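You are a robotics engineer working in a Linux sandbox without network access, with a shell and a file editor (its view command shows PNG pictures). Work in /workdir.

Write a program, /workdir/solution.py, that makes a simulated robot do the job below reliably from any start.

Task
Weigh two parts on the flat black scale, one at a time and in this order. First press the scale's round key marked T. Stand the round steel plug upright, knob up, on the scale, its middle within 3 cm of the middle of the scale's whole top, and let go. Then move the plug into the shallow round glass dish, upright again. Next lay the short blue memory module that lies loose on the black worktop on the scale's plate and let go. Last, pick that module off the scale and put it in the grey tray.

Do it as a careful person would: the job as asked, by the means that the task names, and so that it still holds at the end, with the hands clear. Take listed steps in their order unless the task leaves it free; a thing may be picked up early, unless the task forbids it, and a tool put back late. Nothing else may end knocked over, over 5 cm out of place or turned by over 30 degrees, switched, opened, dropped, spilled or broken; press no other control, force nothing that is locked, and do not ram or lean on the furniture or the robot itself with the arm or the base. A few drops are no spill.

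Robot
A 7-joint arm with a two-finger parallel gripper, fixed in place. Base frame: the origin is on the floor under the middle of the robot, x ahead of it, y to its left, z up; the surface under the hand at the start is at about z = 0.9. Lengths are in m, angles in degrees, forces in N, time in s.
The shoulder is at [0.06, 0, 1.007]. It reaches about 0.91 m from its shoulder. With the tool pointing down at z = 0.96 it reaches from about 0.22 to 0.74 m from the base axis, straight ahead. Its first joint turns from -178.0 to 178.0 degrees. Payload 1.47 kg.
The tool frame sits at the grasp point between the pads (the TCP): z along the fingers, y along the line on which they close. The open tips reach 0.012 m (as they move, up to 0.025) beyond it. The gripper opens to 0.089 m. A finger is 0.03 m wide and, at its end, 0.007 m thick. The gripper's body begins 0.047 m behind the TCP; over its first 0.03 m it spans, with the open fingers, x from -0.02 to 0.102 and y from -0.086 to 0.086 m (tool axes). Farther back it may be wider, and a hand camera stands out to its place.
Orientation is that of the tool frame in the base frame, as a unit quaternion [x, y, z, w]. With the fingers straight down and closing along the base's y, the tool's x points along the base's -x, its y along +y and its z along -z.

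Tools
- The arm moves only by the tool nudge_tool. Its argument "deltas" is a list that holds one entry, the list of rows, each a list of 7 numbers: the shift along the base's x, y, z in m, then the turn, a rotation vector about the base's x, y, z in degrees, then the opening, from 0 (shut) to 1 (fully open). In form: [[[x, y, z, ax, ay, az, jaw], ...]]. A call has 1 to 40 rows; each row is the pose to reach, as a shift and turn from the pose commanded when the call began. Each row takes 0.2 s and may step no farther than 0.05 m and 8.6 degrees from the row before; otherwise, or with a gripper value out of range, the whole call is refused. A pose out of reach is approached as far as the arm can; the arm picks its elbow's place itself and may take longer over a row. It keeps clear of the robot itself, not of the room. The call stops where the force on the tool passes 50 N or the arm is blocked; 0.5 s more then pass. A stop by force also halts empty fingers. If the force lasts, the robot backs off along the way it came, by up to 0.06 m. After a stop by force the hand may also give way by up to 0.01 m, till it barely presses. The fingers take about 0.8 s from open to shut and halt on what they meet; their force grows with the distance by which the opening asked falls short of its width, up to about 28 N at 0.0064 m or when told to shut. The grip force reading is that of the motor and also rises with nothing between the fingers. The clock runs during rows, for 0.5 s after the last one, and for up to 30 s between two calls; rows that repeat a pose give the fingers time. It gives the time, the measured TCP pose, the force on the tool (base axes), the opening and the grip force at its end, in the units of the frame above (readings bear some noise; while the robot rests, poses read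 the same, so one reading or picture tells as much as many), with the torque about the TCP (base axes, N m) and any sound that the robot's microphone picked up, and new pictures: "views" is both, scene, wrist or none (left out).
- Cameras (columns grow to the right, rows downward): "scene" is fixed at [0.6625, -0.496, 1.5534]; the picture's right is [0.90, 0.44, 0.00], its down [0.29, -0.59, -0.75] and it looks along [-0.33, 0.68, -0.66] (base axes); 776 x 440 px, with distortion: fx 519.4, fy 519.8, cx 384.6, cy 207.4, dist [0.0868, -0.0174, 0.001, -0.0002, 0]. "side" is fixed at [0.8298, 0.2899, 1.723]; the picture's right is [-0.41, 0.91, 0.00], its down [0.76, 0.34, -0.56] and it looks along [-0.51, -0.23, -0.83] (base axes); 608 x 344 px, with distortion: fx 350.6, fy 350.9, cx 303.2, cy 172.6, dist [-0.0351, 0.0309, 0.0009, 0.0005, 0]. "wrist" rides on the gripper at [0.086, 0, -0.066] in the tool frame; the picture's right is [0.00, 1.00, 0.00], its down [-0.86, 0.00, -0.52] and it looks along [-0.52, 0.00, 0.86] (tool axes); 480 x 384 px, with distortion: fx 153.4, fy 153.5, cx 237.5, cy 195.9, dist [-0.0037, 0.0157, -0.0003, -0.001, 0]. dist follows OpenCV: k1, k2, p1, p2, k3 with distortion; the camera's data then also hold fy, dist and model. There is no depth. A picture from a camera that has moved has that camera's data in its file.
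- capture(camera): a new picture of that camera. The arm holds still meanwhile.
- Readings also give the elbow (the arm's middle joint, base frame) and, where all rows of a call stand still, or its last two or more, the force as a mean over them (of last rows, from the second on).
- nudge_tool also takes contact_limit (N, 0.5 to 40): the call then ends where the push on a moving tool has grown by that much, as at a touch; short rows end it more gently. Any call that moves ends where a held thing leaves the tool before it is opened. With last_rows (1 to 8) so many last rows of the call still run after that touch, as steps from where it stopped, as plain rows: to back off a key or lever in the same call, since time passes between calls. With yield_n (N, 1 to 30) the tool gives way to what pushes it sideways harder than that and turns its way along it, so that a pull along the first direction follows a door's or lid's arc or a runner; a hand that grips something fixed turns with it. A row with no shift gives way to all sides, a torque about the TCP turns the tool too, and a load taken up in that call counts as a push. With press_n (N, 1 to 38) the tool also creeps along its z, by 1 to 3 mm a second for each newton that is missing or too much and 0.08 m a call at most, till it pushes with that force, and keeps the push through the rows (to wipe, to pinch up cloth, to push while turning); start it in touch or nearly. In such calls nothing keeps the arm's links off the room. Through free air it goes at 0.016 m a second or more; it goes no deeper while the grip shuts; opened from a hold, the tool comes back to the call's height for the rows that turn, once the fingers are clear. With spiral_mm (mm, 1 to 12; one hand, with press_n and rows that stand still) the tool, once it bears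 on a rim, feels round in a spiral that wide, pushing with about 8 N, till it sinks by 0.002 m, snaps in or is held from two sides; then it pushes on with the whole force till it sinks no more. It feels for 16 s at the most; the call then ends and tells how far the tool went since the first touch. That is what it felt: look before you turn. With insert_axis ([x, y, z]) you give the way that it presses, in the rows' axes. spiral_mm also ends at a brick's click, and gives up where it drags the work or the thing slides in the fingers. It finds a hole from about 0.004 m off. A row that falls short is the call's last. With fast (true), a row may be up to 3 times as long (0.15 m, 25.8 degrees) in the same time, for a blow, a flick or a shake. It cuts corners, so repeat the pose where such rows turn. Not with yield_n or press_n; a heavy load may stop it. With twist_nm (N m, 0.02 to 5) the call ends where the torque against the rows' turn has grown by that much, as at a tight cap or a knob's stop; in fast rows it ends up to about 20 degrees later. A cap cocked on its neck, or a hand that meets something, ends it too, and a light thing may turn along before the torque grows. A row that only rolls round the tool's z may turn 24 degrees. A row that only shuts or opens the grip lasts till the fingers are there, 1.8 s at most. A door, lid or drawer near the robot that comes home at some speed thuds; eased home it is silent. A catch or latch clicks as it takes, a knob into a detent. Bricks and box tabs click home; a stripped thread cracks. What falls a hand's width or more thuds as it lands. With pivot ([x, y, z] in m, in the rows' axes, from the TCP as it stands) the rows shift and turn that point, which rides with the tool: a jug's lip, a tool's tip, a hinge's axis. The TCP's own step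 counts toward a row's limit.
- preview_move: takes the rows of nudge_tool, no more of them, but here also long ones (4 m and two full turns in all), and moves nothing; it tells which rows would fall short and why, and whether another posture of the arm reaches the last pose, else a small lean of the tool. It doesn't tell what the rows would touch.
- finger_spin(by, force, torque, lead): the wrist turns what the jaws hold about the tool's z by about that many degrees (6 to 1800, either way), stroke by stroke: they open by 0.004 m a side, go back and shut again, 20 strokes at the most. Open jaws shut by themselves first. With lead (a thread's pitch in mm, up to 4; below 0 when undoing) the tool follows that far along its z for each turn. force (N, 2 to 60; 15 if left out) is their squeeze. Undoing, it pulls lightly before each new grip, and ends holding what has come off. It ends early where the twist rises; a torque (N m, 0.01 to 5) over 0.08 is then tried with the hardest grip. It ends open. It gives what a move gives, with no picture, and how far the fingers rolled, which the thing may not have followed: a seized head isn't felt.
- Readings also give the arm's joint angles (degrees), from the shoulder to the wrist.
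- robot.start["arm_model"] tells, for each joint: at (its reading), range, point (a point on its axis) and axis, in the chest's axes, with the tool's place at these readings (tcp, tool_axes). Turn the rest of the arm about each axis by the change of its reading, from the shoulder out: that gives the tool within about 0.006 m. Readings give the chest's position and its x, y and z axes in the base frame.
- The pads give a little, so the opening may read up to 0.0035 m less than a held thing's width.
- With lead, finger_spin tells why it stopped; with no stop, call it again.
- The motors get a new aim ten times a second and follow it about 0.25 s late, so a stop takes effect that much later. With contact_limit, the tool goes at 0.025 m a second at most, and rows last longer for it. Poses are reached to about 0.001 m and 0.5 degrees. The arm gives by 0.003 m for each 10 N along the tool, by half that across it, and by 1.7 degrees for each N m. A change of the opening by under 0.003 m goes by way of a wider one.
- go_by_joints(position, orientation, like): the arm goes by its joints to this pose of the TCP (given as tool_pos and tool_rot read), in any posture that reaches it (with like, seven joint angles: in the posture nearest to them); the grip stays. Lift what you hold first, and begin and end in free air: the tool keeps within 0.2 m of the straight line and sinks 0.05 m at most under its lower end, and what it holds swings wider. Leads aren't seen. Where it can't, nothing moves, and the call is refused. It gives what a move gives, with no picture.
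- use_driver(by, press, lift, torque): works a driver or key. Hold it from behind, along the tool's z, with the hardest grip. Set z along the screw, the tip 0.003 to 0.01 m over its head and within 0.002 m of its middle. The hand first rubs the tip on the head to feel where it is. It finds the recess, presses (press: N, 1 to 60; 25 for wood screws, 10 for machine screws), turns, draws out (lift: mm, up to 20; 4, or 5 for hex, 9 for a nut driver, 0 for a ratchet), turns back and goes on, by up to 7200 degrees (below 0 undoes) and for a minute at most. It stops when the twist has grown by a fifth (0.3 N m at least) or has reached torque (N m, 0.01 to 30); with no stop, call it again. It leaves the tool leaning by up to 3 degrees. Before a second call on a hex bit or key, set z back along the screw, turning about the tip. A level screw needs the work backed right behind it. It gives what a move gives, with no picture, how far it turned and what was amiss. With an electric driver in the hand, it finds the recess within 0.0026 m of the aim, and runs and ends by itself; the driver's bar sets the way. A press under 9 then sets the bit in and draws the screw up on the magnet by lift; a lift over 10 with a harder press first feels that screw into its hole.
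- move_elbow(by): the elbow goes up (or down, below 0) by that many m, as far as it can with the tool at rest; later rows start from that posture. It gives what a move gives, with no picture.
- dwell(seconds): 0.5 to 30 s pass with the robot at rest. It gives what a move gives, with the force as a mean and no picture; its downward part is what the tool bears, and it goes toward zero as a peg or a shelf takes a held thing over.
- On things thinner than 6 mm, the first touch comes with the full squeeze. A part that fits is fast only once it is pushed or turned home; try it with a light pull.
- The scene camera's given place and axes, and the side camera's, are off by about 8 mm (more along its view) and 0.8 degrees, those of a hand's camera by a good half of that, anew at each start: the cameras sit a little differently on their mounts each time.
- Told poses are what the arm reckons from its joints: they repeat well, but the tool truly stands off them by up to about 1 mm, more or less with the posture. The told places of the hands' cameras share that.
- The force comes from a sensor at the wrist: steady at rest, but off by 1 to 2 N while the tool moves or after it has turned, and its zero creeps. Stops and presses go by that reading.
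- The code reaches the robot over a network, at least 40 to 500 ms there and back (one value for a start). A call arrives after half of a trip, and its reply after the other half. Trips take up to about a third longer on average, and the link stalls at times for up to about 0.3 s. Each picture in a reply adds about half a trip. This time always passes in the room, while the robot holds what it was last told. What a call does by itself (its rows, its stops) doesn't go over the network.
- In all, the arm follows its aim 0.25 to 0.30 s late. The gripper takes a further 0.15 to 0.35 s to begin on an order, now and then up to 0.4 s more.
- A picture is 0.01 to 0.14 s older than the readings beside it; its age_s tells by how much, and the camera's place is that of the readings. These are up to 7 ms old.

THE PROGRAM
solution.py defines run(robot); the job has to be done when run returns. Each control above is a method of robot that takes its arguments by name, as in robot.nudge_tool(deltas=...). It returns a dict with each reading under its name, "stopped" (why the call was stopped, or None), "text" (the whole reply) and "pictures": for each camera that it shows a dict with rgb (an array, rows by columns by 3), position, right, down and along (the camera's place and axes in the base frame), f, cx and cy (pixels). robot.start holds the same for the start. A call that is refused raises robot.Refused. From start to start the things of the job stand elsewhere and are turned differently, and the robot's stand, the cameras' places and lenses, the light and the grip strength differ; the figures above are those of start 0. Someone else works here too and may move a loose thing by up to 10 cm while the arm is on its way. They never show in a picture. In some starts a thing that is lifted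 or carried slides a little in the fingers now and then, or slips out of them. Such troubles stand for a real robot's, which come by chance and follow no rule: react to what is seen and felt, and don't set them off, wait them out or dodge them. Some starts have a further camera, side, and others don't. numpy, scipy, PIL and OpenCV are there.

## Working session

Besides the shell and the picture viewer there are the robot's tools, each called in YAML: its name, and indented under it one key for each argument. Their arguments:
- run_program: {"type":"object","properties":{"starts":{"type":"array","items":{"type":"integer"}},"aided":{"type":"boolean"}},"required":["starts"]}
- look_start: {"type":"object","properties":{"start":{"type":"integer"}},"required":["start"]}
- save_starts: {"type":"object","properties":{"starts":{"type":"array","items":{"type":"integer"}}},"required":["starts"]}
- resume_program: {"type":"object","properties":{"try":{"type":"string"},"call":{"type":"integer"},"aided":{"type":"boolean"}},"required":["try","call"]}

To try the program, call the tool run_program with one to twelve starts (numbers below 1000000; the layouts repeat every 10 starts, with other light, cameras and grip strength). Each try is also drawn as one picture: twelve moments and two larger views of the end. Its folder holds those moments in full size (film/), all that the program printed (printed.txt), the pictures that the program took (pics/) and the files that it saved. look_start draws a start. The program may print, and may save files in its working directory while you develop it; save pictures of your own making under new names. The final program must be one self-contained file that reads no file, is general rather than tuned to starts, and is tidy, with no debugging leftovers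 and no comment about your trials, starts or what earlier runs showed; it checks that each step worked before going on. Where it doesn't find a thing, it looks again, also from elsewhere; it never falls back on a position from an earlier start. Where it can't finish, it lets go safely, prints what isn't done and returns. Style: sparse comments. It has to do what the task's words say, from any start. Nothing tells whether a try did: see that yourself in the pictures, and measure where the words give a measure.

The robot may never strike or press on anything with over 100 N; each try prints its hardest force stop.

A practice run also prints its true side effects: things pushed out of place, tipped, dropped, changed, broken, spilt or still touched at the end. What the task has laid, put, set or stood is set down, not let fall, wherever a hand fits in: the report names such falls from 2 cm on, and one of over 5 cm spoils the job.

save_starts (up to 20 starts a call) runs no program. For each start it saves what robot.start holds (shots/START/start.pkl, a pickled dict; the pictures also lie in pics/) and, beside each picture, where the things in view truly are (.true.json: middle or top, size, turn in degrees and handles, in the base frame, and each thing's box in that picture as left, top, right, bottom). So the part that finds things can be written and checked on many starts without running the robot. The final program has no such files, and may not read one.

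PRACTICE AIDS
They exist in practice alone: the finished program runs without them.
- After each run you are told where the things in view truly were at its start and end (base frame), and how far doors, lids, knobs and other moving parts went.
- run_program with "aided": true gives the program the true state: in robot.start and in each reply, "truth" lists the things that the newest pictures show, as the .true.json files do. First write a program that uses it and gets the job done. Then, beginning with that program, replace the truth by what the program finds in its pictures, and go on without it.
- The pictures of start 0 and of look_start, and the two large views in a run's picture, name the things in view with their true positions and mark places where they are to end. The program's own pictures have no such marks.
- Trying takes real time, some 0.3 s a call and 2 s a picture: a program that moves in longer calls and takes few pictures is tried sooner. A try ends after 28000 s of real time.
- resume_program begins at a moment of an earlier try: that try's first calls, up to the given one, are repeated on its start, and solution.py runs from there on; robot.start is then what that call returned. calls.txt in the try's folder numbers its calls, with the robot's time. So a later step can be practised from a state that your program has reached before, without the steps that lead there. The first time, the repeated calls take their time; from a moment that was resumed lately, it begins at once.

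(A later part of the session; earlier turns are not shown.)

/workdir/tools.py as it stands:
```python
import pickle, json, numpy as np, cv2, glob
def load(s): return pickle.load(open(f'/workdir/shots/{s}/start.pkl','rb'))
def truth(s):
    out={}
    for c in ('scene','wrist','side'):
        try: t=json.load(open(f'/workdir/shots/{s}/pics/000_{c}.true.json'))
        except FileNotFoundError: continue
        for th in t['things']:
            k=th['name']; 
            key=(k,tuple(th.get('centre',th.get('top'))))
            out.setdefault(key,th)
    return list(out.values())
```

View /workdir/v/scenes0.png

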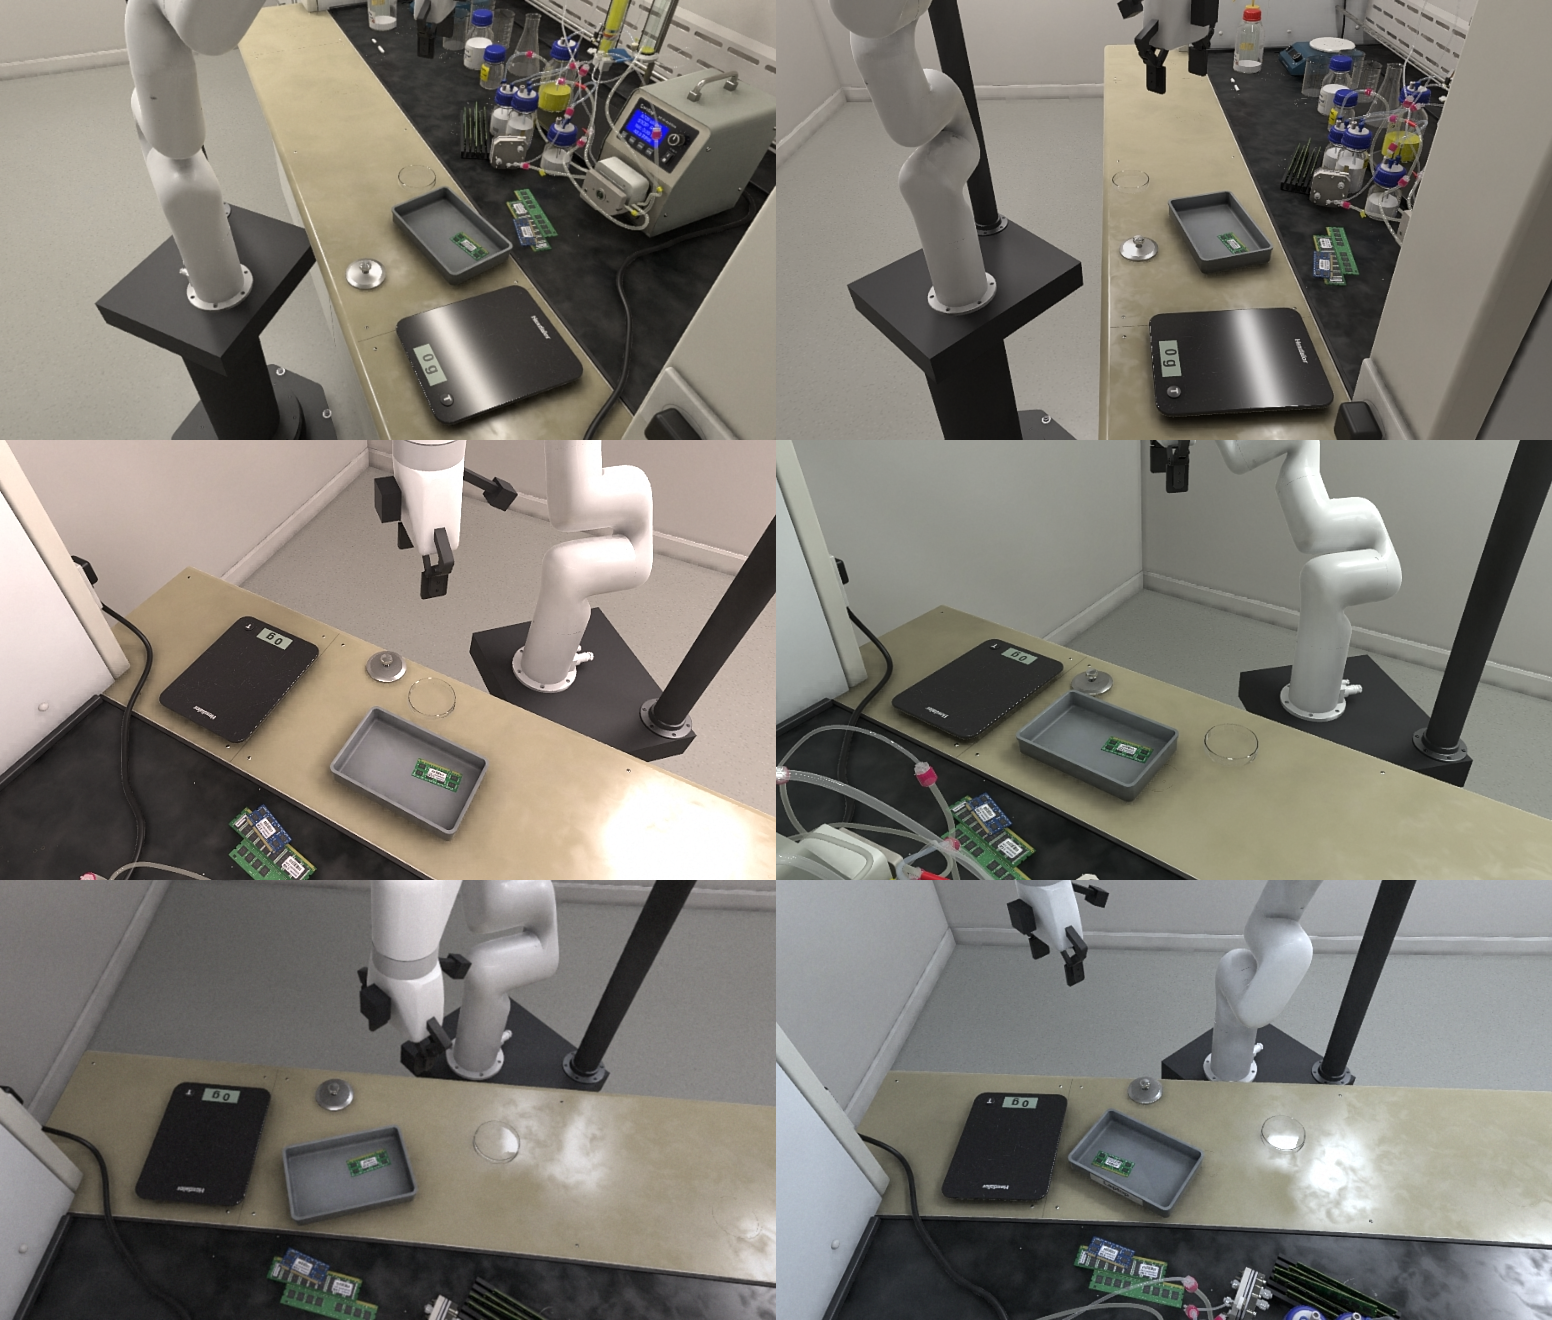

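View /workdir/v/scenes1.png

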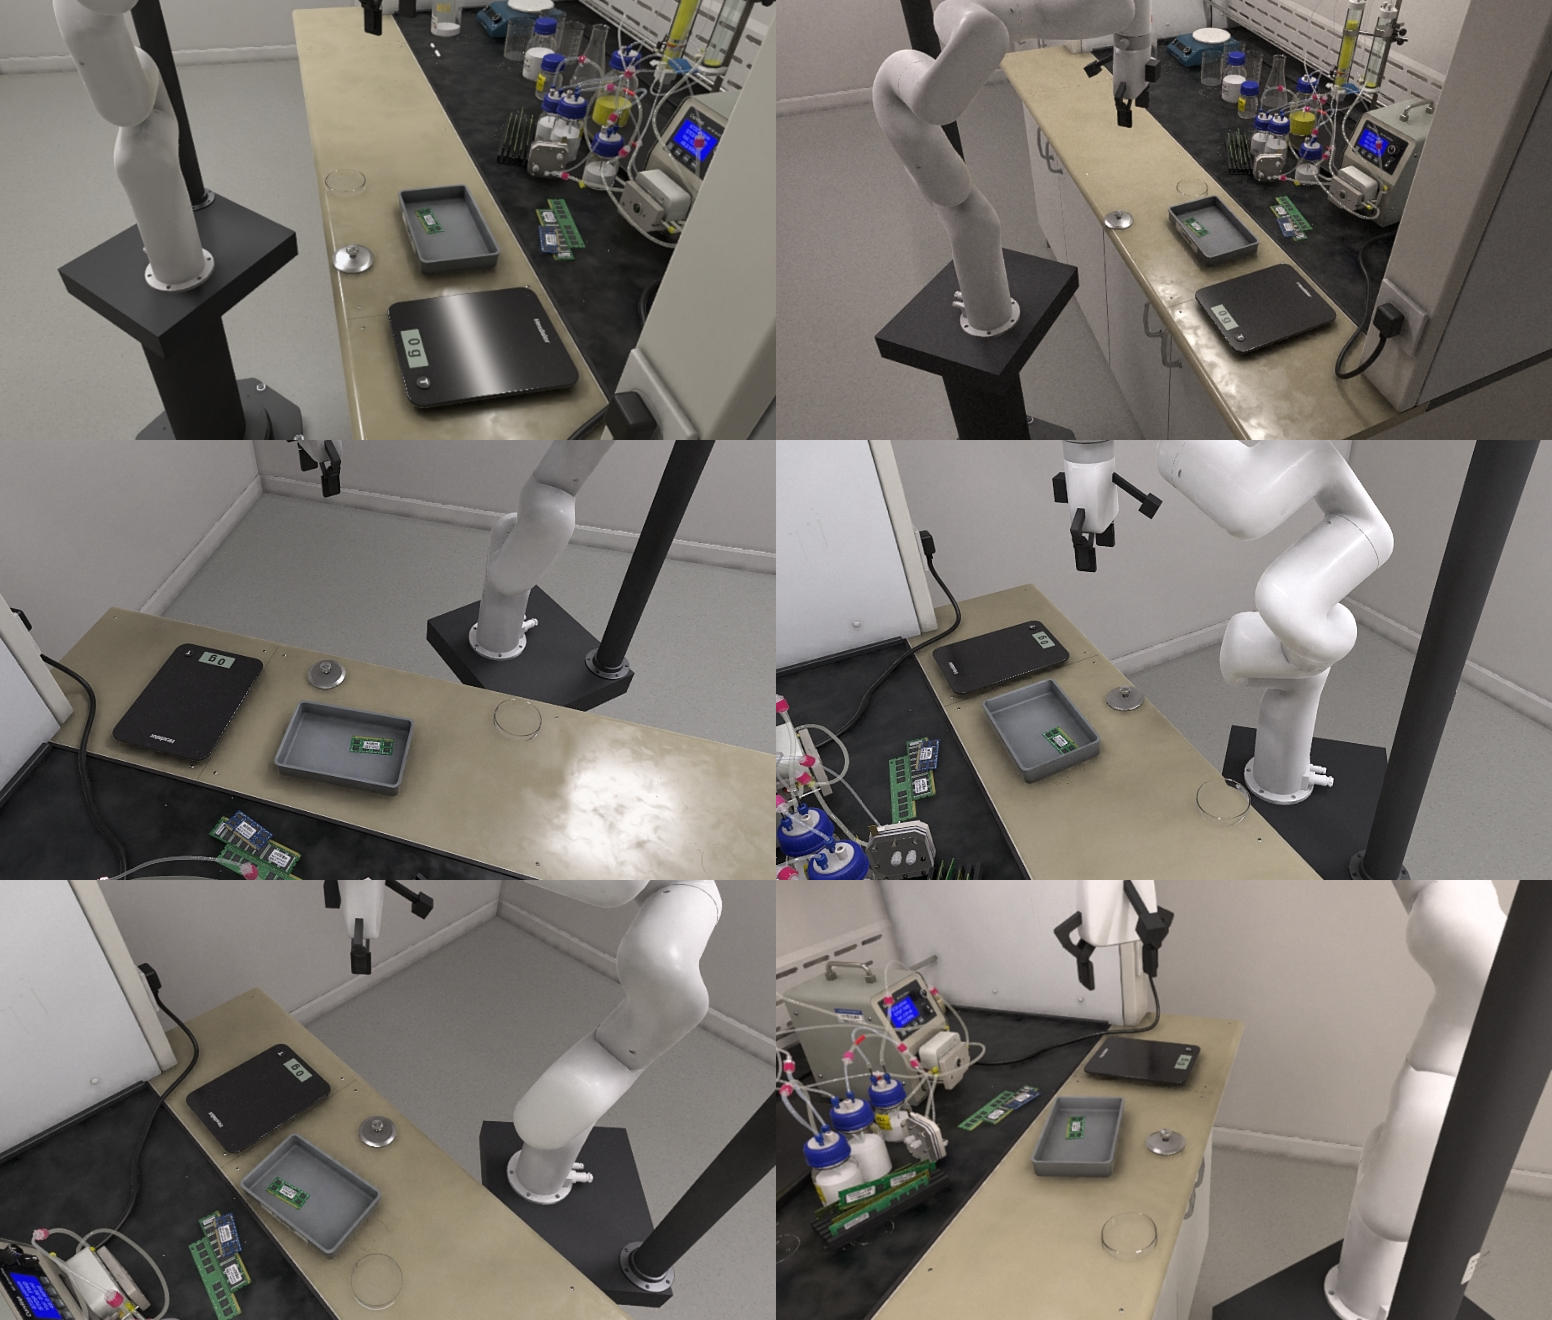

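```bash
cd /workdir; cat >> tools.py <<'E'
def project(cam,P):
    P=np.atleast_2d(np.array(P,float))-cam['position']
    z=P@cam['along']; x=P@cam['right']/z; y=P@cam['down']/z
    k1,k2,p1,p2,k3=cam['dist']; r2=x*x+y*y; g=1+k1*r2+k2*r2**2+k3*r2**3
    xd=x*g+2*p1*x*y+p2*(r2+2*x*x); yd=y*g+p1*(r2+2*y*y)+2*p2*x*y
    return np.stack([cam['f']*xd+cam['cx'],cam['fy']*yd+cam['cy']],-1)
def ortho(cam,c,half,z,res):
    n=int(2*half/res)
    u=(np.arange(n)-n/2+.5)*res
    X,Y=np.meshgrid(c[0]+u,c[1]-u)
    p=project(cam,np.stack([X.ravel(),Y.ravel(),np.full(n*n,z)],-1)).astype(np.float32).reshape(n,n,2)
    return cv2.remap(cam['rgb'],p[...,0],p[...,1],cv2.INTER_CUBIC)
def get(s,name):
    return [t for t in truth(s) if t['name']==name]
E
python3 -c "
from tools import *
ims=[]
for s in (2,8,9,10,4,5):
    d=load(s); m=[t for t in get(s,'laptop memory module') if t['size'][2]==0.003][0]
    ims.append(ortho(d['pictures']['scene'],m['centre'],0.1,0.905,0.0004)[:,:,::-1])
cv2.imwrite('v/a.png',np.vstack([np.hstack(ims[:3]),np.hstack(ims[3:])]))
ims=[load(s)['pictures']['wrist']['rgb'][:,:,::-1] for s in range(9)]
cv2.imwrite('v/b.png',np.vstack([np.hstack(ims[i:i+3]) for i in (0,3,6)]))
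ims=[load(s)['pictures']['side']['rgb'][:,:,::-1] for s in range(8)]
cv2.imwrite('v/c.png',np.vstack([np.hstack(ims[i:i+2]) for i in (0,2,4,6)]))
for s in (1,2):
  for t in truth(s):
    if t['name'] in ('bench scale','memory module','thick silicone tubing','thin PTFE tubing','flow cell','laptop memory module'): print(s,t)
"

```

```text
1 {'name': 'laptop memory module', 'centre': [0.631, 0.339, 0.905], 'size': [0.068, 0.03, 0.003], 'yaw': 117.0, 'tilt': 2, 'foot_top_z': [0.902, 0.907], 'box': [537, 251, 557, 279]}
1 {'name': 'laptop memory module', 'centre': [0.49, 0.289, 0.905], 'size': [0.068, 0.03, 0.002], 'yaw': 154.0, 'tilt': 0, 'foot_top_z': [0.904, 0.906], 'box': [441, 233, 473, 254]}
1 {'name': 'thick silicone tubing', 'centre': [0.638, 0.531, 1.087], 'corners': [[0.636, 0.548, 1.045], [0.636, 0.548, 1.045], [0.645, 0.514, 1.128], [0.645, 0.514, 1.128]], 'top_z': 1.128, 'box': [618, 109, 630, 146]}
1 {'name': 'memory module', 'centre': [0.63, 0.362, 0.902], 'size': [0.133, 0.032, 0.003], 'yaw': -54.0, 'tilt': 2, 'foot_top_z': [0.9, 0.905], 'box': [537, 235, 570, 286]}
1 {'name': 'thin PTFE tubing', 'centre': [0.717, 0.479, 1.154], 'corners': [[0.775, 0.438, 1.106], [0.65, 0.512, 1.149], [0.65, 0.512, 1.149], [0.775, 0.438, 1.106]], 'top_z': 1.18}
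1 {'name': 'thin PTFE tubing', 'centre': [0.607, 0.499, 0.972], 'corners': [[0.639, 0.508, 1.045], [0.554, 0.512, 0.912], [0.554, 0.512, 0.912], [0.631, 0.493, 1.008]], 'top_z': 1.045, 'box': [552, 157, 612, 203]}
1 {'name': 'bench scale', 'centre': [0.636, 0.071, 0.909], 'size': [0.17, 0.22, 0.018], 'yaw': -45.0, 'tilt': 0, 'foot_top_z': [0.9, 0.918], 'box': [373, 307, 558, 418]}
1 {'name': 'memory module', 'centre': [0.634, 0.403, 0.901], 'size': [0.133, 0.03, 0.002], 'yaw': -54.0, 'tilt': 0, 'foot_top_z': [0.9, 0.902], 'box': [550, 227, 583, 275]}
1 {'name': 'flow cell', 'centre': [0.563, 0.524, 0.943], 'size': [0.07, 0.096, 0.086], 'yaw': -66.0, 'tilt': 0, 'foot_top_z': [0.9, 0.986], 'box': [533, 165, 589, 217]}
1 {'name': 'thick silicone tubing', 'centre': [0.675, 0.529, 1.056], 'corners': [[0.656, 0.562, 1.082], [0.656, 0.562, 1.082], [0.681, 0.502, 1.019], [0.682, 0.504, 1.025]], 'top_z': 1.082, 'box': [631, 125, 647, 177]}
2 {'name': 'laptop memory module', 'centre': [0.631, 0.268, 0.905], 'size': [0.068, 0.03, 0.003], 'yaw': 117.0, 'tilt': 2, 'foot_top_z': [0.902, 0.907], 'box': [244, 364, 293, 415]}
2 {'name': 'laptop memory module', 'centre': [0.386, 0.253, 0.905], 'size': [0.068, 0.03, 0.002], 'yaw': -38.0, 'tilt': 0, 'foot_top_z': [0.904, 0.906], 'box': [411, 318, 463, 352]}
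2 {'name': 'bench scale', 'centre': [0.636, 0.0, 0.909], 'size': [0.17, 0.22, 0.018], 'yaw': -45.0, 'tilt': 0, 'foot_top_z': [0.9, 0.918], 'box': [159, 176, 319, 304]}
2 {'name': 'memory module', 'centre': [0.63, 0.291, 0.902], 'size': [0.133, 0.032, 0.003], 'yaw': -54.0, 'tilt': 2, 'foot_top_z': [0.9, 0.905], 'box': [228, 367, 317, 443]}
2 {'name': 'memory module', 'centre': [0.634, 0.332, 0.901], 'size': [0.133, 0.03, 0.002], 'yaw': -54.0, 'tilt': 0, 'foot_top_z': [0.9, 0.902], 'box': [228, 398, 292, 443]}
2 {'name': 'thick silicone tubing', 'centre': [0.638, 0.461, 1.087], 'corners': [[0.636, 0.477, 1.045], [0.636, 0.477, 1.045], [0.645, 0.444, 1.128], [0.645, 0.444, 1.128]], 'top_z': 1.128}
```

View /workdir/v/a.png

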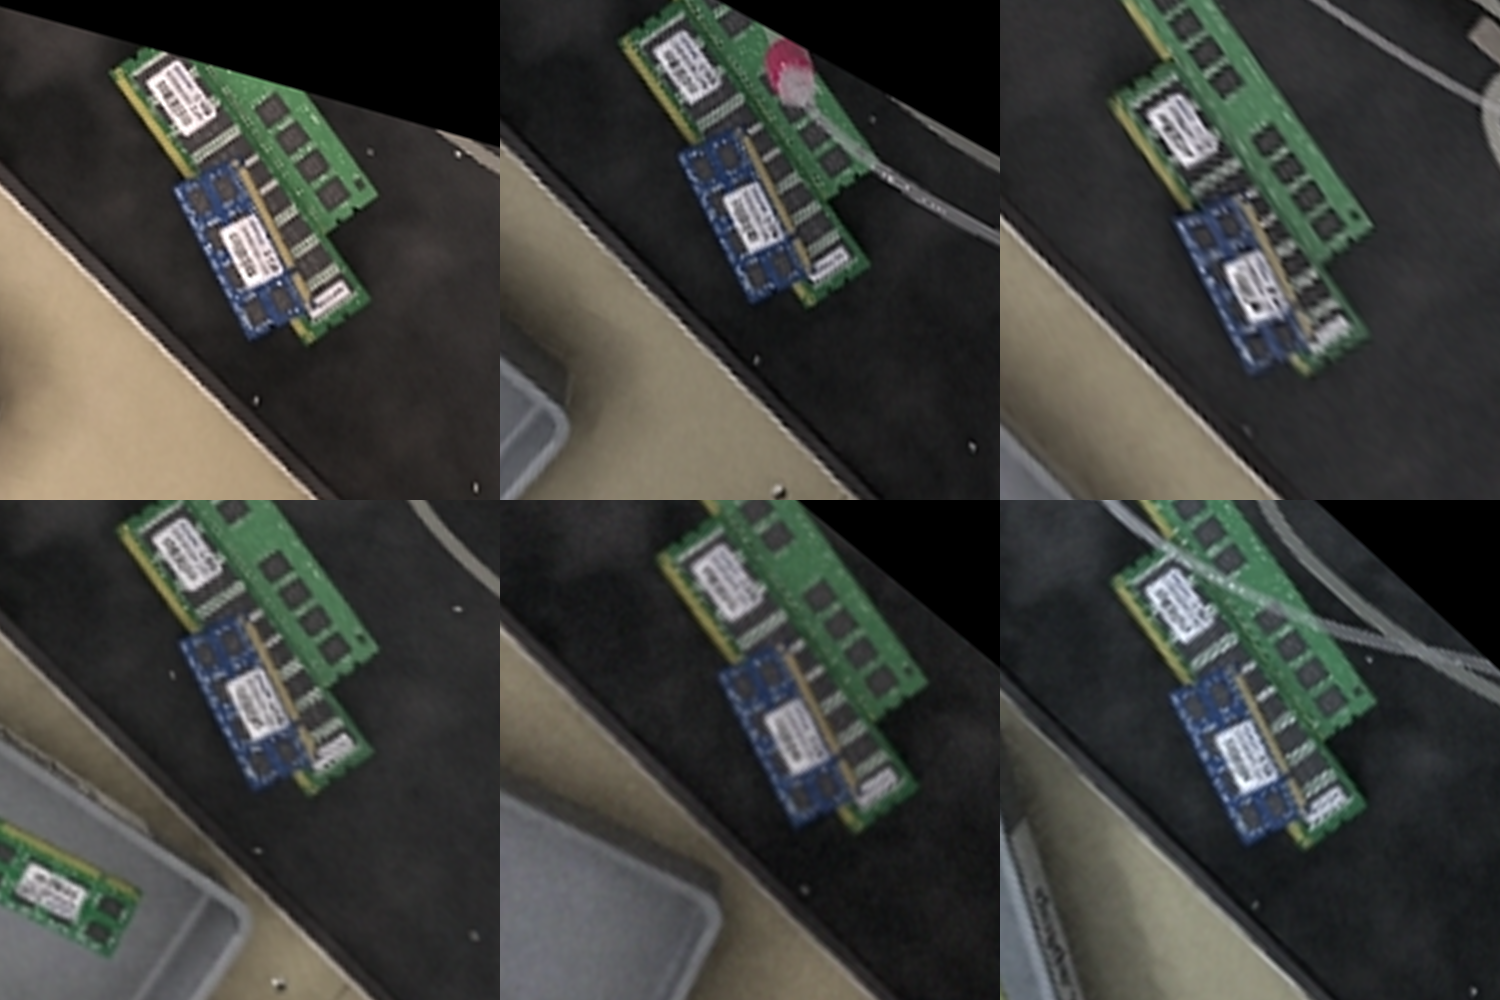

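View /workdir/v/b.png

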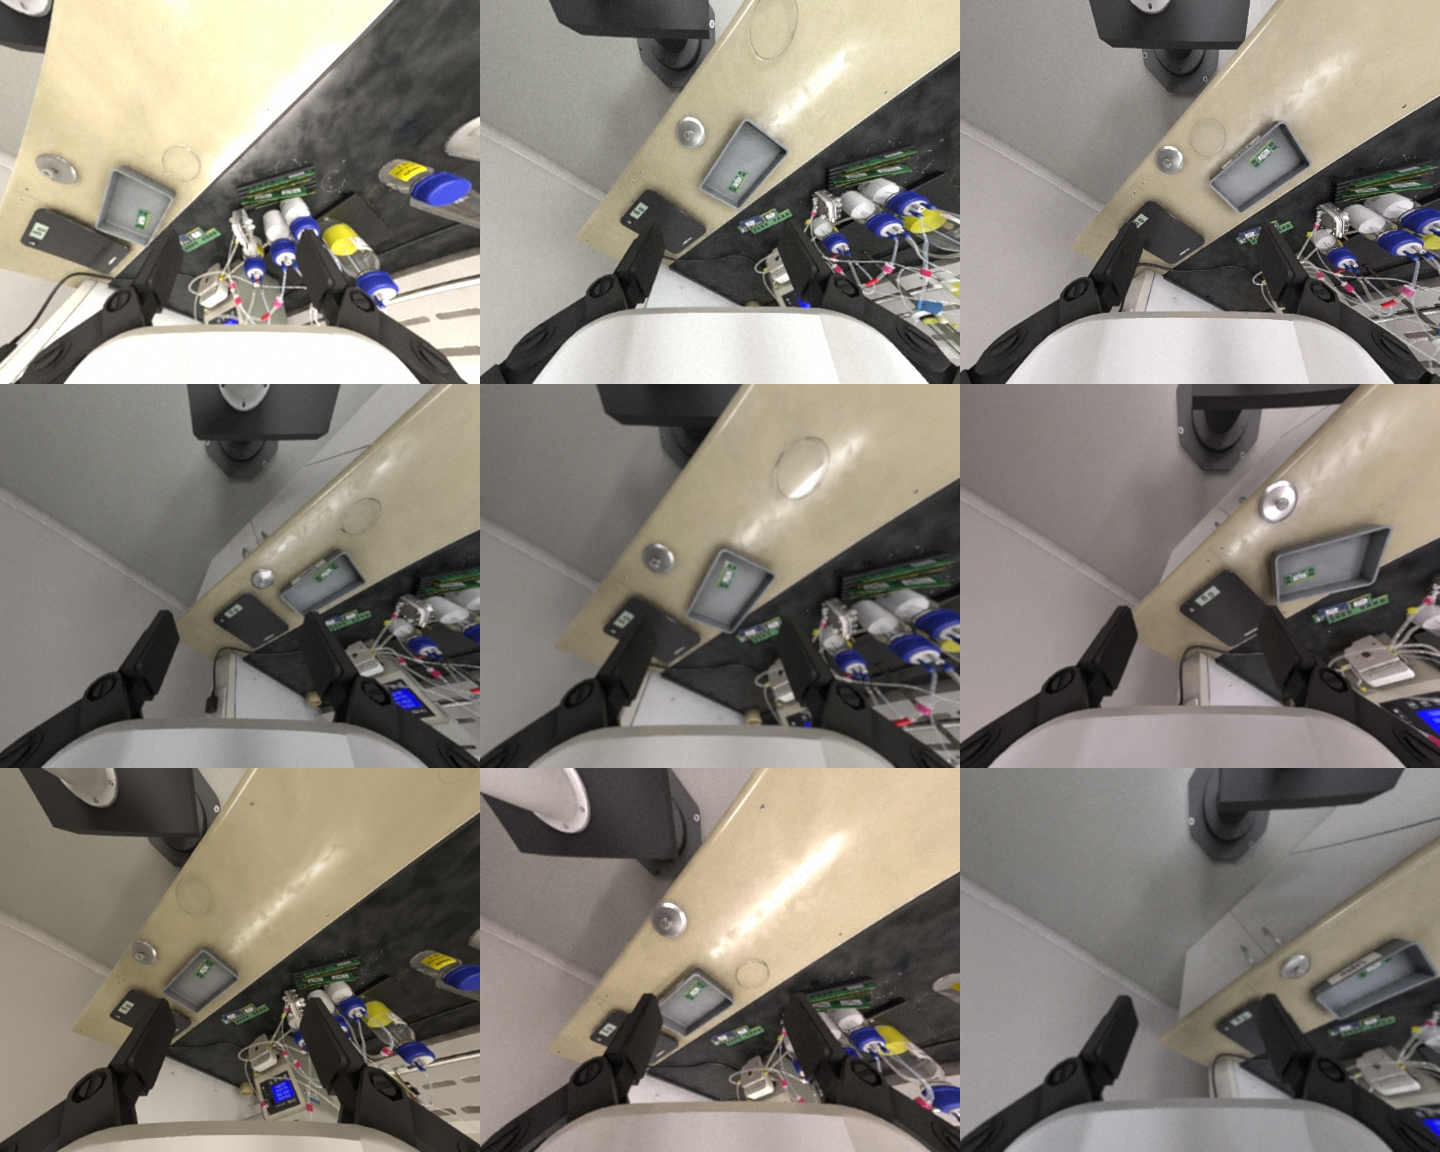

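View /workdir/v/c.png

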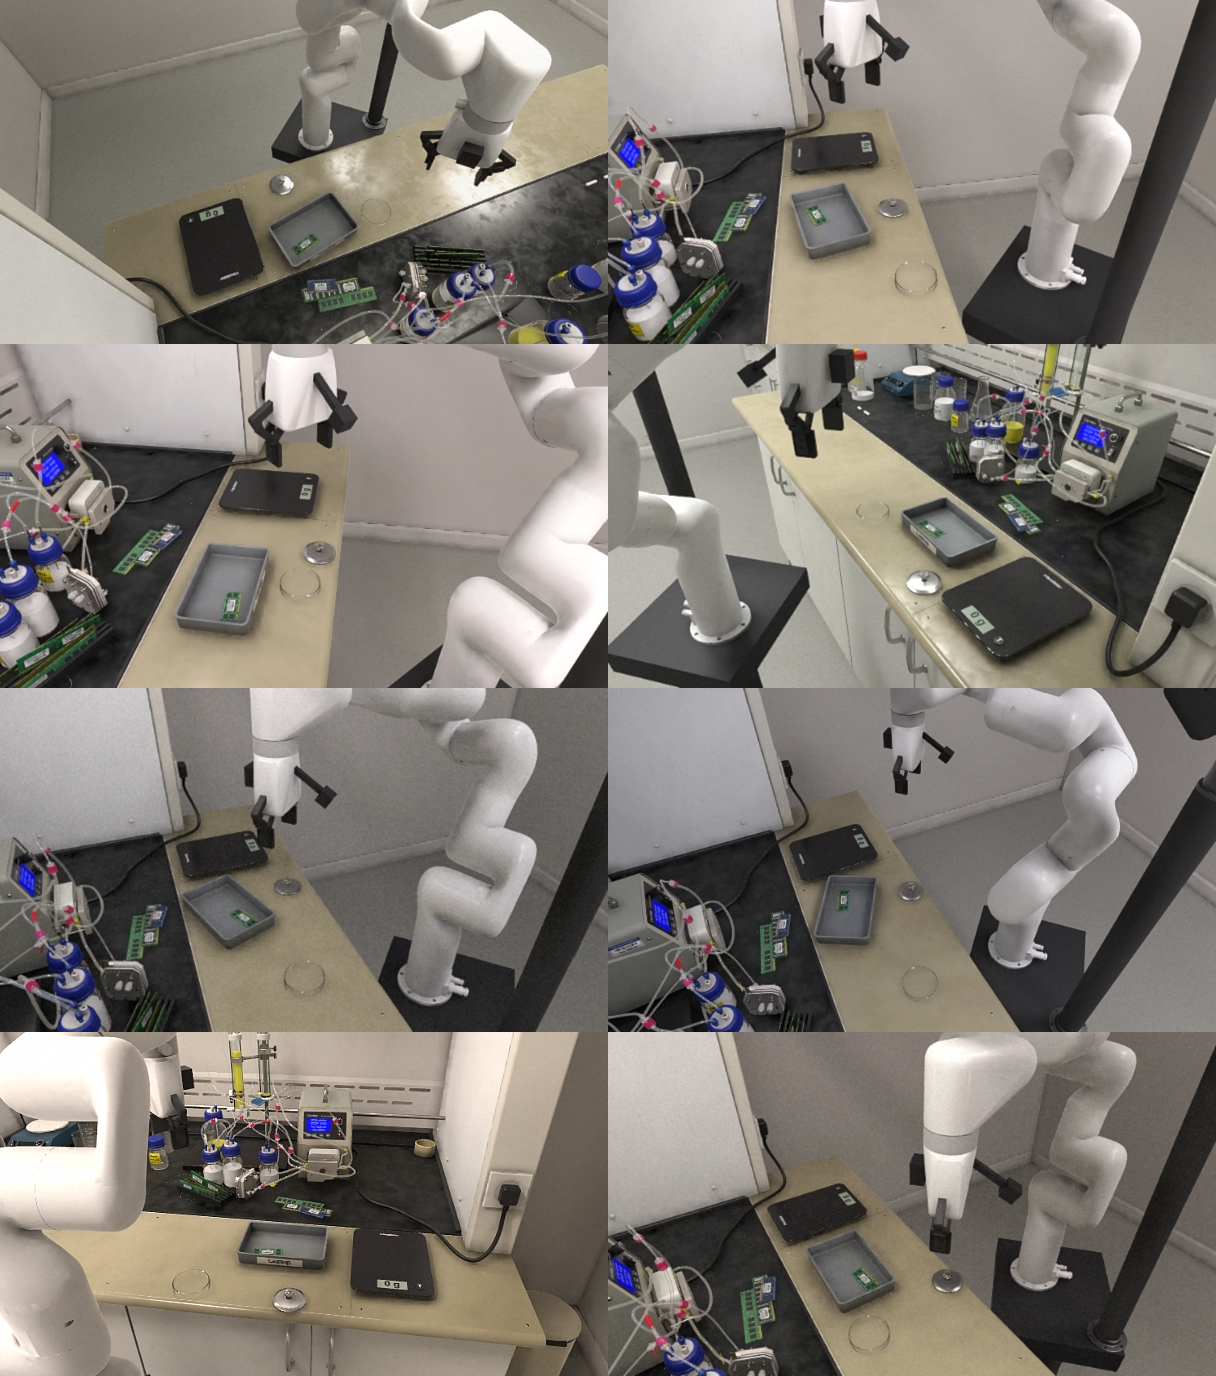

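```bash
cd /workdir; python3 -c "
from tools import *
for s in range(20):
    d=load(s); print(s,d['tool_pos'],d['joint angles'],d['elbow'],d['chest position'],d['opening'], d['pictures']['wrist']['cx'],d['pictures']['wrist']['dist'])
from scipy.spatial.transform import Rotation as R
for s in range(6):
    d=load(s); w=d['pictures']['wrist']; M=R.from_quat(d['tool_rot']).as_matrix()
    print((M.T@(w['position']-d['tool_pos'])).round(4),(M.T@w['along']).round(4),(M.T@w['right']).round(4))
"

```

```text
0 [0.344, 0.4083, 1.1459] [54.2, 6.4, 1.1, 79.7, -0.1, 93.9, -124.7] [0.1089, 0.0689, 1.292] [-0.0, -0.0001, 1.0069] 0.0888 237.5 [-0.0037  0.0157 -0.0003 -0.001   0.    ]
1 [0.3961, 0.239, 1.1998] [37.0, -7.1, -1.5, 85.9, -0.2, 101.3, -144.5] [0.074, 0.0088, 1.3041] [0.0, 0.0001, 1.007] 0.0889 237.5 [-0.0037  0.0157 -0.0003 -0.001   0.    ]
2 [0.3767, 0.106, 1.1797] [86.1, -37.3, -39.9, 103.0, -23.8, 105.9, -134.6] [0.084, -0.1479, 1.2641] [0.0001, -0.0002, 1.0071] 0.0889 237.5 [-0.0037  0.0157 -0.0003 -0.001   0.    ]
3 [0.3602, -0.0078, 1.2147] [93.0, -53.3, -37.3, 96.4, -36.3, 124.5, -133.9] [0.103, -0.2081, 1.2149] [-0.0001, 0.0, 1.007] 0.0888 237.5 [-0.0037  0.0157 -0.0003 -0.001   0.    ]
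4 [0.3772, 0.1049, 1.1339] [70.7, -34.8, -34.5, 113.5, -19.0, 96.0, -140.8] [0.0451, -0.134, 1.2719] [-0.0001, -0.0, 1.0069] 0.0889 237.5 [-0.0037  0.0157 -0.0003 -0.001   0.    ]
5 [0.4017, -0.1195, 1.1427] [-28.4, -20.7, 7.0, 108.4, 2.5, 92.1, 158.1] [0.0151, 0.032, 1.3] [-0.0, -0.0001, 1.007] 0.0888 237.5 [-0.0037  0.0157 -0.0003 -0.001   0.    ]
6 [0.3295, 0.3242, 1.2004] [49.5, -5.3, 0.7, 83.9, 0.1, 101.4, -129.7] [0.0759, 0.02, 1.3042] [-0.0002, 0.0, 1.007] 0.0888 237.5 [-0.0037  0.0157 -0.0003 -0.001   0.    ]
7 [0.2702, 0.3276, 1.1284] [54.1, -16.0, 2.6, 106.9, 0.7, 89.1, -123.5] [0.0399, -0.0229, 1.303] [-0.0001, -0.0002, 1.007] 0.0887 237.5 [-0.0037  0.0157 -0.0003 -0.001   0.    ]
8 [0.3736, -0.183, 1.1431] [-37.7, -20.4, 5.6, 108.2, 2.0, 92.1, 147.7] [0.021, 0.037, 1.3] [0.0001, -0.0001, 1.0067] 0.0889 237.5 [-0.0037  0.0157 -0.0003 -0.001   0.    ]
9 [0.3909, -0.021, 1.1549] [-80.2, -45.6, 42.5, 108.0, 30.2, 106.6, 142.0] [0.064, 0.1859, 1.2402] [0.0001, 0.0001, 1.007] 0.0888 237.5 [-0.0037  0.0157 -0.0003 -0.001   0.    ]
10 [0.4133, -0.1664, 1.1493] [-41.8, -15.3, 13.5, 102.3, 3.5, 92.6, 151.4] [0.047, 0.028, 1.3031] [-0.0, -0.0, 1.0071] 0.0888 237.5 [-0.0037  0.0157 -0.0003 -0.001   0.    ]
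11 [0.3904, 0.2344, 1.2079] [37.2, -7.9, -1.6, 85.3, -0.2, 102.6, -144.5] [0.0702, 0.0061, 1.3039] [-0.0, -0.0, 1.007] 0.0889 237.5 [-0.0037  0.0157 -0.0003 -0.001   0.    ]
12 [0.3956, 0.2403, 1.1979] [37.1, -7.3, -1.4, 86.5, -0.2, 100.8, -144.3] [0.072, 0.008, 1.3039] [0.0, 0.0002, 1.0072] 0.0888 237.5 [-0.0037  0.0157 -0.0003 -0.001   0.    ]
13 [0.3002, 0.1113, 1.2101] [65.1, -37.3, -20.8, 105.1, -13.3, 109.9, -136.3] [0.0191, -0.1329, 1.2702] [-0.0001, 0.0, 1.0069] 0.0887 237.5 [-0.0037  0.0157 -0.0003 -0.001   0.    ]
14 [0.3875, -0.0554, 1.1334] [-82.2, -45.3, 42.3, 112.6, 29.5, 102.5, 137.5] [0.0699, 0.1839, 1.2411] [-0.0001, -0.0, 1.007] 0.0888 237.5 [-0.0037  0.0157 -0.0003 -0.001   0.    ]
15 [0.3763, 0.1087, 1.1085] [73.2, -37.2, -36.4, 118.3, -21.0, 92.9, -138.3] [0.0481, -0.146, 1.266] [0.0, 0.0001, 1.007] 0.0889 237.5 [-0.0037  0.0157 -0.0003 -0.001   0.    ]
16 [0.4494, -0.1548, 1.1747] [-52.1, -8.9, 26.7, 91.1, 4.0, 96.9, 154.8] [0.0789, 0.0139, 1.3042] [-0.0001, 0.0001, 1.0069] 0.0888 237.5 [-0.0037  0.0157 -0.0003 -0.001   0.    ]
17 [0.358, 0.2435, 1.1952] [41.9, -12.9, -2.2, 92.5, -0.5, 100.3, -140.4] [0.051, -0.0109, 1.3039] [0.0001, 0.0001, 1.007] 0.0887 237.5 [-0.0037  0.0157 -0.0003 -0.001   0.    ]
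18 [0.4521, 0.0989, 1.134] [100.8, -38.2, -57.4, 100.8, -32.0, 100.4, -136.4] [0.133, -0.148, 1.2551] [0.0001, 0.0001, 1.0069] 0.0889 237.5 [-0.0037  0.0157 -0.0003 -0.001   0.    ]
19 [0.2989, 0.1153, 1.2001] [62.1, -37.4, -19.2, 107.6, -12.1, 107.8, -137.1] [0.0099, -0.131, 1.2703] [0.0002, 0.0001, 1.007] 0.0887 237.5 [-0.0037  0.0157 -0.0003 -0.001   0.    ]
[ 0.0862  0.0007 -0.0649] [-0.5172  0.0015  0.8559] [ 8.0e-04  1.0e+00 -1.3e-03]
[ 0.0859 -0.0002 -0.0653] [-0.518  -0.0013  0.8554] [-0.      1.      0.0016]
[ 0.0861  0.     -0.0649] [-0.5159 -0.0012  0.8566] [-2.0e-04  1.0e+00  1.4e-03]
[ 0.0867  0.0003 -0.0653] [-5.160e-01 -2.000e-04  8.566e-01] [-7.e-04  1.e+00 -2.e-04]
[ 0.0867  0.0004 -0.065 ] [-5.187e-01 -7.000e-04  8.550e-01] [2.e-04 1.e+00 1.e-03]
[ 0.0865  0.0006 -0.0654] [-0.5162 -0.0015  0.8565] [-2.5e-03  1.0e+00  3.0e-04]
```

look_start:
  start: 8

```text
time_s: 0.0
tool_pos: [0.3736, -0.183, 1.1431]
tool_rot: [0.0, 1.0, 0.0, 0.0]
force: [0.0, 0.0, 0.0]
moment: [0.0, 0.0, 0.0]
opening: 0.0889
gripper_force: 0.0
joint angles: [-37.7, -20.4, 5.6, 108.2, 2.0, 92.1, 147.7]
elbow: [0.021, 0.037, 1.3]
chest position: [0.0001, -0.0001, 1.0067]
chest axes: [[1.0, 0.0, 0.0], [0.0, 1.0, 0.0], [0.0, 0.0, 1.0]]
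pictures: runs/002_start8/pics/000_scene.png, runs/002_start8/pics/000_wrist.png, runs/002_start8/pics/000_side.png
```

```bash
cd /workdir; cat > solution.py <<'E'
import numpy as np
from scipy.spatial.transform import Rotation as Rot

def down(yaw, lean=0):
    return Rot.from_euler('z', yaw, degrees=True) * Rot.from_quat([0, 1, 0, 0]) * Rot.from_euler('y', lean, degrees=True)

class Arm:
    def __init__(s, robot):
        s.r = robot; s.last = robot.start; s.jaw = 1.0; s.sync()
    def sync(s):
        s.p = np.array(s.last['tool_pos']); s.R = Rot.from_quat(s.last['tool_rot'])
    def joints(s, p, yaw):
        az = np.degrees(np.arctan2(p[1], p[0]-.06))
        s.last = s.r.go_by_joints(position=list(map(float,p)), orientation=down(yaw).as_quat().tolist(), like=[az,-5,0,90,0,95,180-(yaw-az)])
        print(s.last['text']); s.sync()
    def move(s, p=None, R=None, jaw=None, step=.04, hold=0, **kw):
        p = s.p if p is None else np.array(p, float); R = s.R if R is None else R
        jaw = s.jaw if jaw is None else jaw
        d = p - s.p; rv = (R * s.R.inv()).as_rotvec(degrees=True)
        n = int(max(1, np.ceil(np.linalg.norm(d)/step), np.ceil(np.linalg.norm(rv)/8)))
        rows = [[*(d*k/n), *(rv*k/n), jaw] for k in range(1, n+1)]
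        rows += [rows[-1]]*hold
        s.last = s.r.nudge_tool(deltas=[np.array(rows).tolist()], **kw)
        s.jaw = jaw
        e = np.array(s.last['tool_pos'])-p
        er = (Rot.from_quat(s.last['tool_rot'])*R.inv()).as_rotvec(degrees=True)
        print('t',s.last['time_s'],'to',p.round(4),'err',(e*1000).round(1),er.round(2),'F',s.last['force'],'op',s.last['opening'],s.last['gripper_force'],'J',s.last['joint angles'],s.last['stopped'])
        if s.last['stopped']: print(s.last['text']); s.sync()
        else: s.p, s.R = p, R
        return s.last

def run(robot):
    T = {}
    for t in robot.start['truth']:
        if t['name']=='laptop memory module' and t['size'][2]<.0025: continue
        T[t['name']] = np.array(t.get('centre', t.get('top')))
    a = Arm(robot)
    az = lambda p: np.degrees(np.arctan2(p[1], p[0]-.06))
    a.joints([.42,.13,1.2], 110)
    a.move([.42,.13,1.2], down(110), views='both')
    P = T['plug']; y = az(P)+80
    a.move([P[0],P[1],1.05], down(y), views='wrist')
    a.move([P[0],P[1],.99], down(y), views='wrist')
    a.move([P[0],P[1],.955], down(y), views='wrist')
    a.move([P[0],P[1],.93], down(y), views='both')
    a.move([P[0],P[1],1.0], down(y))
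    K = T['bench scale tare button']; y = az(K)+80
    a.move([K[0],K[1],1.0], down(y), views='wrist')
    a.move([K[0],K[1],.96], down(y), views='wrist')
    C = T['bench scale pan']
    for jaw in (0, .2, .34, .45, .7, .8, 1.0):
        a.move([C[0],C[1],.96], down(y), jaw=jaw, hold=4, views='wrist' if jaw in (0,.34) else 'none')
        a.move([C[0],C[1],.948], down(y))
        a.move([C[0],C[1],.924], down(y), step=.0007, contact_limit=3)
        r = robot.dwell(seconds=.5); print('   dwell', r['tool_pos'], r['force'], r['opening'])
        a.move([C[0],C[1],.96], down(y))
        r = robot.dwell(seconds=.5); print('   free', r['tool_pos'], r['force'], r['opening'])
    a.move([C[0],C[1],1.05], down(y), views='wrist')
    M = T['laptop memory module']
    a.move([M[0],M[1],1.05], down(117), views='both')
    a.move([M[0],M[1],.99], down(117), views='wrist')
    a.move([M[0],M[1],.95], down(117), views='both')
    a.move([M[0],M[1],1.05], down(117))
    Y = T['laptop tray']; a.move([Y[0],Y[1],1.05], down(az(Y)+80), views='wrist')
    D = T['glass dish']; y = az(D)+80
    a.move([D[0],D[1],1.05], down(y), views='wrist')
    a.move([D[0],D[1],.99], down(y), views='wrist')
    a.move([D[0],D[1],.95], down(y), views='both')
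    a.move([D[0],D[1],1.05], down(y))
E
```

```text
(no output)
```

run_program:
  starts: [2]
  aided: true

```text
start 2: the program ran to its end; ended at 111 s after 61 calls; force stops 0; side effects: none; picture: runs/003_start2/film.png
truly, at the start (base frame, m): bench scale tare button middle [0.615, -0.099, 0.919], slid to -0.0 (shut 0.0, open 0.002); plug middle [0.403, 0.038, 0.913], turned -64.0 degrees; bench scale pan top [0.649, 0.013, 0.918], turned -45.0 degrees; glass dish middle [0.352, 0.126, 0.907], turned 137.0 degrees; laptop memory module middle [0.631, 0.268, 0.905], turned 117.0 degrees; laptop tray middle [0.425, 0.241, 0.916], turned -45.0 degrees; laptop memory module middle [0.386, 0.253, 0.905], turned -38.0 degrees; bench scale middle [0.636, 0.0, 0.909], turned -45.0 degrees; memory module middle [0.63, 0.291, 0.902], turned -54.0 degrees; memory module middle [0.634, 0.332, 0.901], turned -54.0 degrees; thick silicone tubing middle [0.638, 0.461, 1.087]
truly, at the end (base frame, m): bench scale tare button middle [0.615, -0.099, 0.919], slid to -0.0 (shut 0.0, open 0.002); plug middle [0.403, 0.038, 0.913], turned -64.0 degrees; bench scale pan top [0.649, 0.013, 0.918], turned -45.0 degrees; glass dish middle [0.352, 0.126, 0.907], turned 137.0 degrees; laptop memory module middle [0.631, 0.268, 0.905], turned 117.0 degrees; laptop tray middle [0.425, 0.241, 0.916], turned -45.0 degrees; laptop memory module middle [0.386, 0.253, 0.905], turned -38.0 degrees; bench scale middle [0.636, 0.0, 0.909], turned -45.0 degrees; memory module middle [0.63, 0.291, 0.902], turned -54.0 degrees; memory module middle [0.634, 0.332, 0.901], turned -54.0 degrees; flow cell middle [0.563, 0.453, 0.943], turned -66.0 degrees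; thin PTFE tubing middle [0.607, 0.428, 0.972]; memory module middle [0.458, 0.515, 0.933], turned -71.0 degrees; memory module middle [0.442, 0.527, 0.919], turned -71.0 degrees; memory module middle [0.467, 0.521, 0.92], turned -71.0 degrees; memory module middle [0.429, 0.531, 0.919], turned -71.0 degrees
truly, parts that move: bench scale tare button slides from 0 (shut) to 2 (open) mm: -0 at the start, -0 to -0 on the way, -0 at the end; white tube clamp turns from 0 (shut) to 60 (open) degrees: -0 at the start, -0 to -0 on the way, -0 at the end; tube clamp catch slides from 0 (shut) to 5 (open) mm: -0 at the start, -0 to -0 on the way, -0 at the end; reverse key slides from 0 (shut) to 2 (open) mm: -0 at the start, -0 to -0 on the way, -0 at the end; zero key slides from 0 (shut) to 2 (open) mm: -0 at the start, -0 to -0 on the way, -0 at the end
he force on the tool changed by as much as was asked; the commanded pose now lies on the row's line, as far along as the tool got
time_s: 88.1
tool_pos: [0.649, 0.0132, 0.9315]
tool_rot: [-0.573, 0.82, 0.0, 0.0]
force: [0.0, 0.1, 0.5]
moment: [-0.03, 0.02, 0.0]
opening: 0.0889
gripper_force: 0.3
joint angles: [8.8, 24.8, -9.3, 90.2, 4.3, 65.2, 108.6]
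elbow: [0.229, 0.018, 1.2509]
joints allow a turn about the tool's z of: [70.0, -300.0]
chest position: [0.0001, -0.0002, 1.0071]
chest axes: [[1.0, 0.0, 0.0], [0.0, 1.0, 0.0], [0.0, 0.0, 1.0]]
stopped in row 28: the force on the tool changed by as much as was asked; the commanded pose now lies on the row's line, as far along as the tool got
   dwell [0.6491, 0.0132, 0.9315] [0.2, 0.2, 0.1] 0.0889
t 91.4 to [0.649 0.013 0.96 ] err [-0.3  0.1 -0.8] [ 0.07 -0.09  0.  ] F [0.2, 0.2, 0.2] op 0.0889 0.0 J [8.8, 23.7, -9.5, 87.3, 4.1, 69.3, 108.7] None
   free [0.6487, 0.0131, 0.9591] [0.2, 0.0, 0.1] 0.0889
t 94.2 to [0.649 0.013 1.05 ] err [-0.3 -0.5 -0.4] [ 0.07 -0.09  0.  ] F [0.2, 0.0, 0.1] op 0.0889 0.1 J [8.4, 23.5, -9.9, 72.9, 4.0, 83.9, 109.0] None
t 97.3 to [0.631 0.268 1.05 ] err [-0.6 -0.4  0.1] [ 0.06  0.1  -0.09] F [1.0, -0.8, 0.1] op 0.0889 0.0 J [23.7, 35.6, 2.5, 53.7, -1.4, 90.9, 88.9] None
t 99.0 to [0.631 0.268 0.99 ] err [-0.5 -1.   0.3] [ 0.06  0.1  -0.18] F [1.1, -0.8, 0.2] op 0.0889 0.0 J [23.5, 33.0, 2.4, 67.7, -1.2, 79.4, 88.9] None
t 100.3 to [0.631 0.268 0.95 ] err [-0.1 -0.5 -0.4] [ 0.06  0.1  -0.09] F [1.2, -1.0, 0.2] op 0.0889 0.2 J [23.5, 33.3, 2.3, 73.8, -1.2, 73.0, 88.9] None
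t 102.1 to [0.631 0.268 1.05 ] err [-0.2 -0.2  0.4] [ 0.06  0.1  -0.09] F [1.0, -0.7, 0.4] op 0.0889 0.1 J [24.0, 35.6, 2.0, 53.5, -1.1, 90.9, 88.8] None
t 104.3 to [0.425 0.241 1.05 ] err [-0.2 -1.  -0.3] [ 0.16 -0.38  0.14] F [1.3, -1.0, 0.3] op 0.0889 0.0 J [27.8, -8.7, 5.2, 112.8, 0.7, 75.4, 99.2] None
t 106.0 to [0.352 0.126 1.05 ] err [-0.1 -0.5 -0.7] [ 0.27 -0.21  0.06] F [0.9, -0.8, 0.3] op 0.0889 0.0 J [22.5, -31.9, 0.5, 132.7, 0.4, 79.0, 99.4] None
t 107.3 to [0.352 0.126 0.99 ] err [ 0.2 -0.2 -0.6] [0.07 0.09 0.15] F [1.2, -0.9, 0.6] op 0.0889 0.0 J [22.0, -30.9, 1.1, 141.7, 0.7, 69.2, 99.1] None
t 108.7 to [0.352 0.126 0.95 ] err [-0.5 -1.   0. ] [ 0.09 -0.07  0.15] F [1.2, -0.7, 0.2] op 0.0889 0.0 J [21.6, -29.4, 1.4, 147.2, 0.9, 62.1, 98.9] None
t 110.3 to [0.352 0.126 1.05 ] err [-1.  -0.4 -0.1] [ 0.2  -0.3   0.15] F [1.1, -0.6, -0.2] op 0.0889 0.0 J [22.4, -32.0, 0.7, 132.7, 0.4, 79.1, 99.4] None
```

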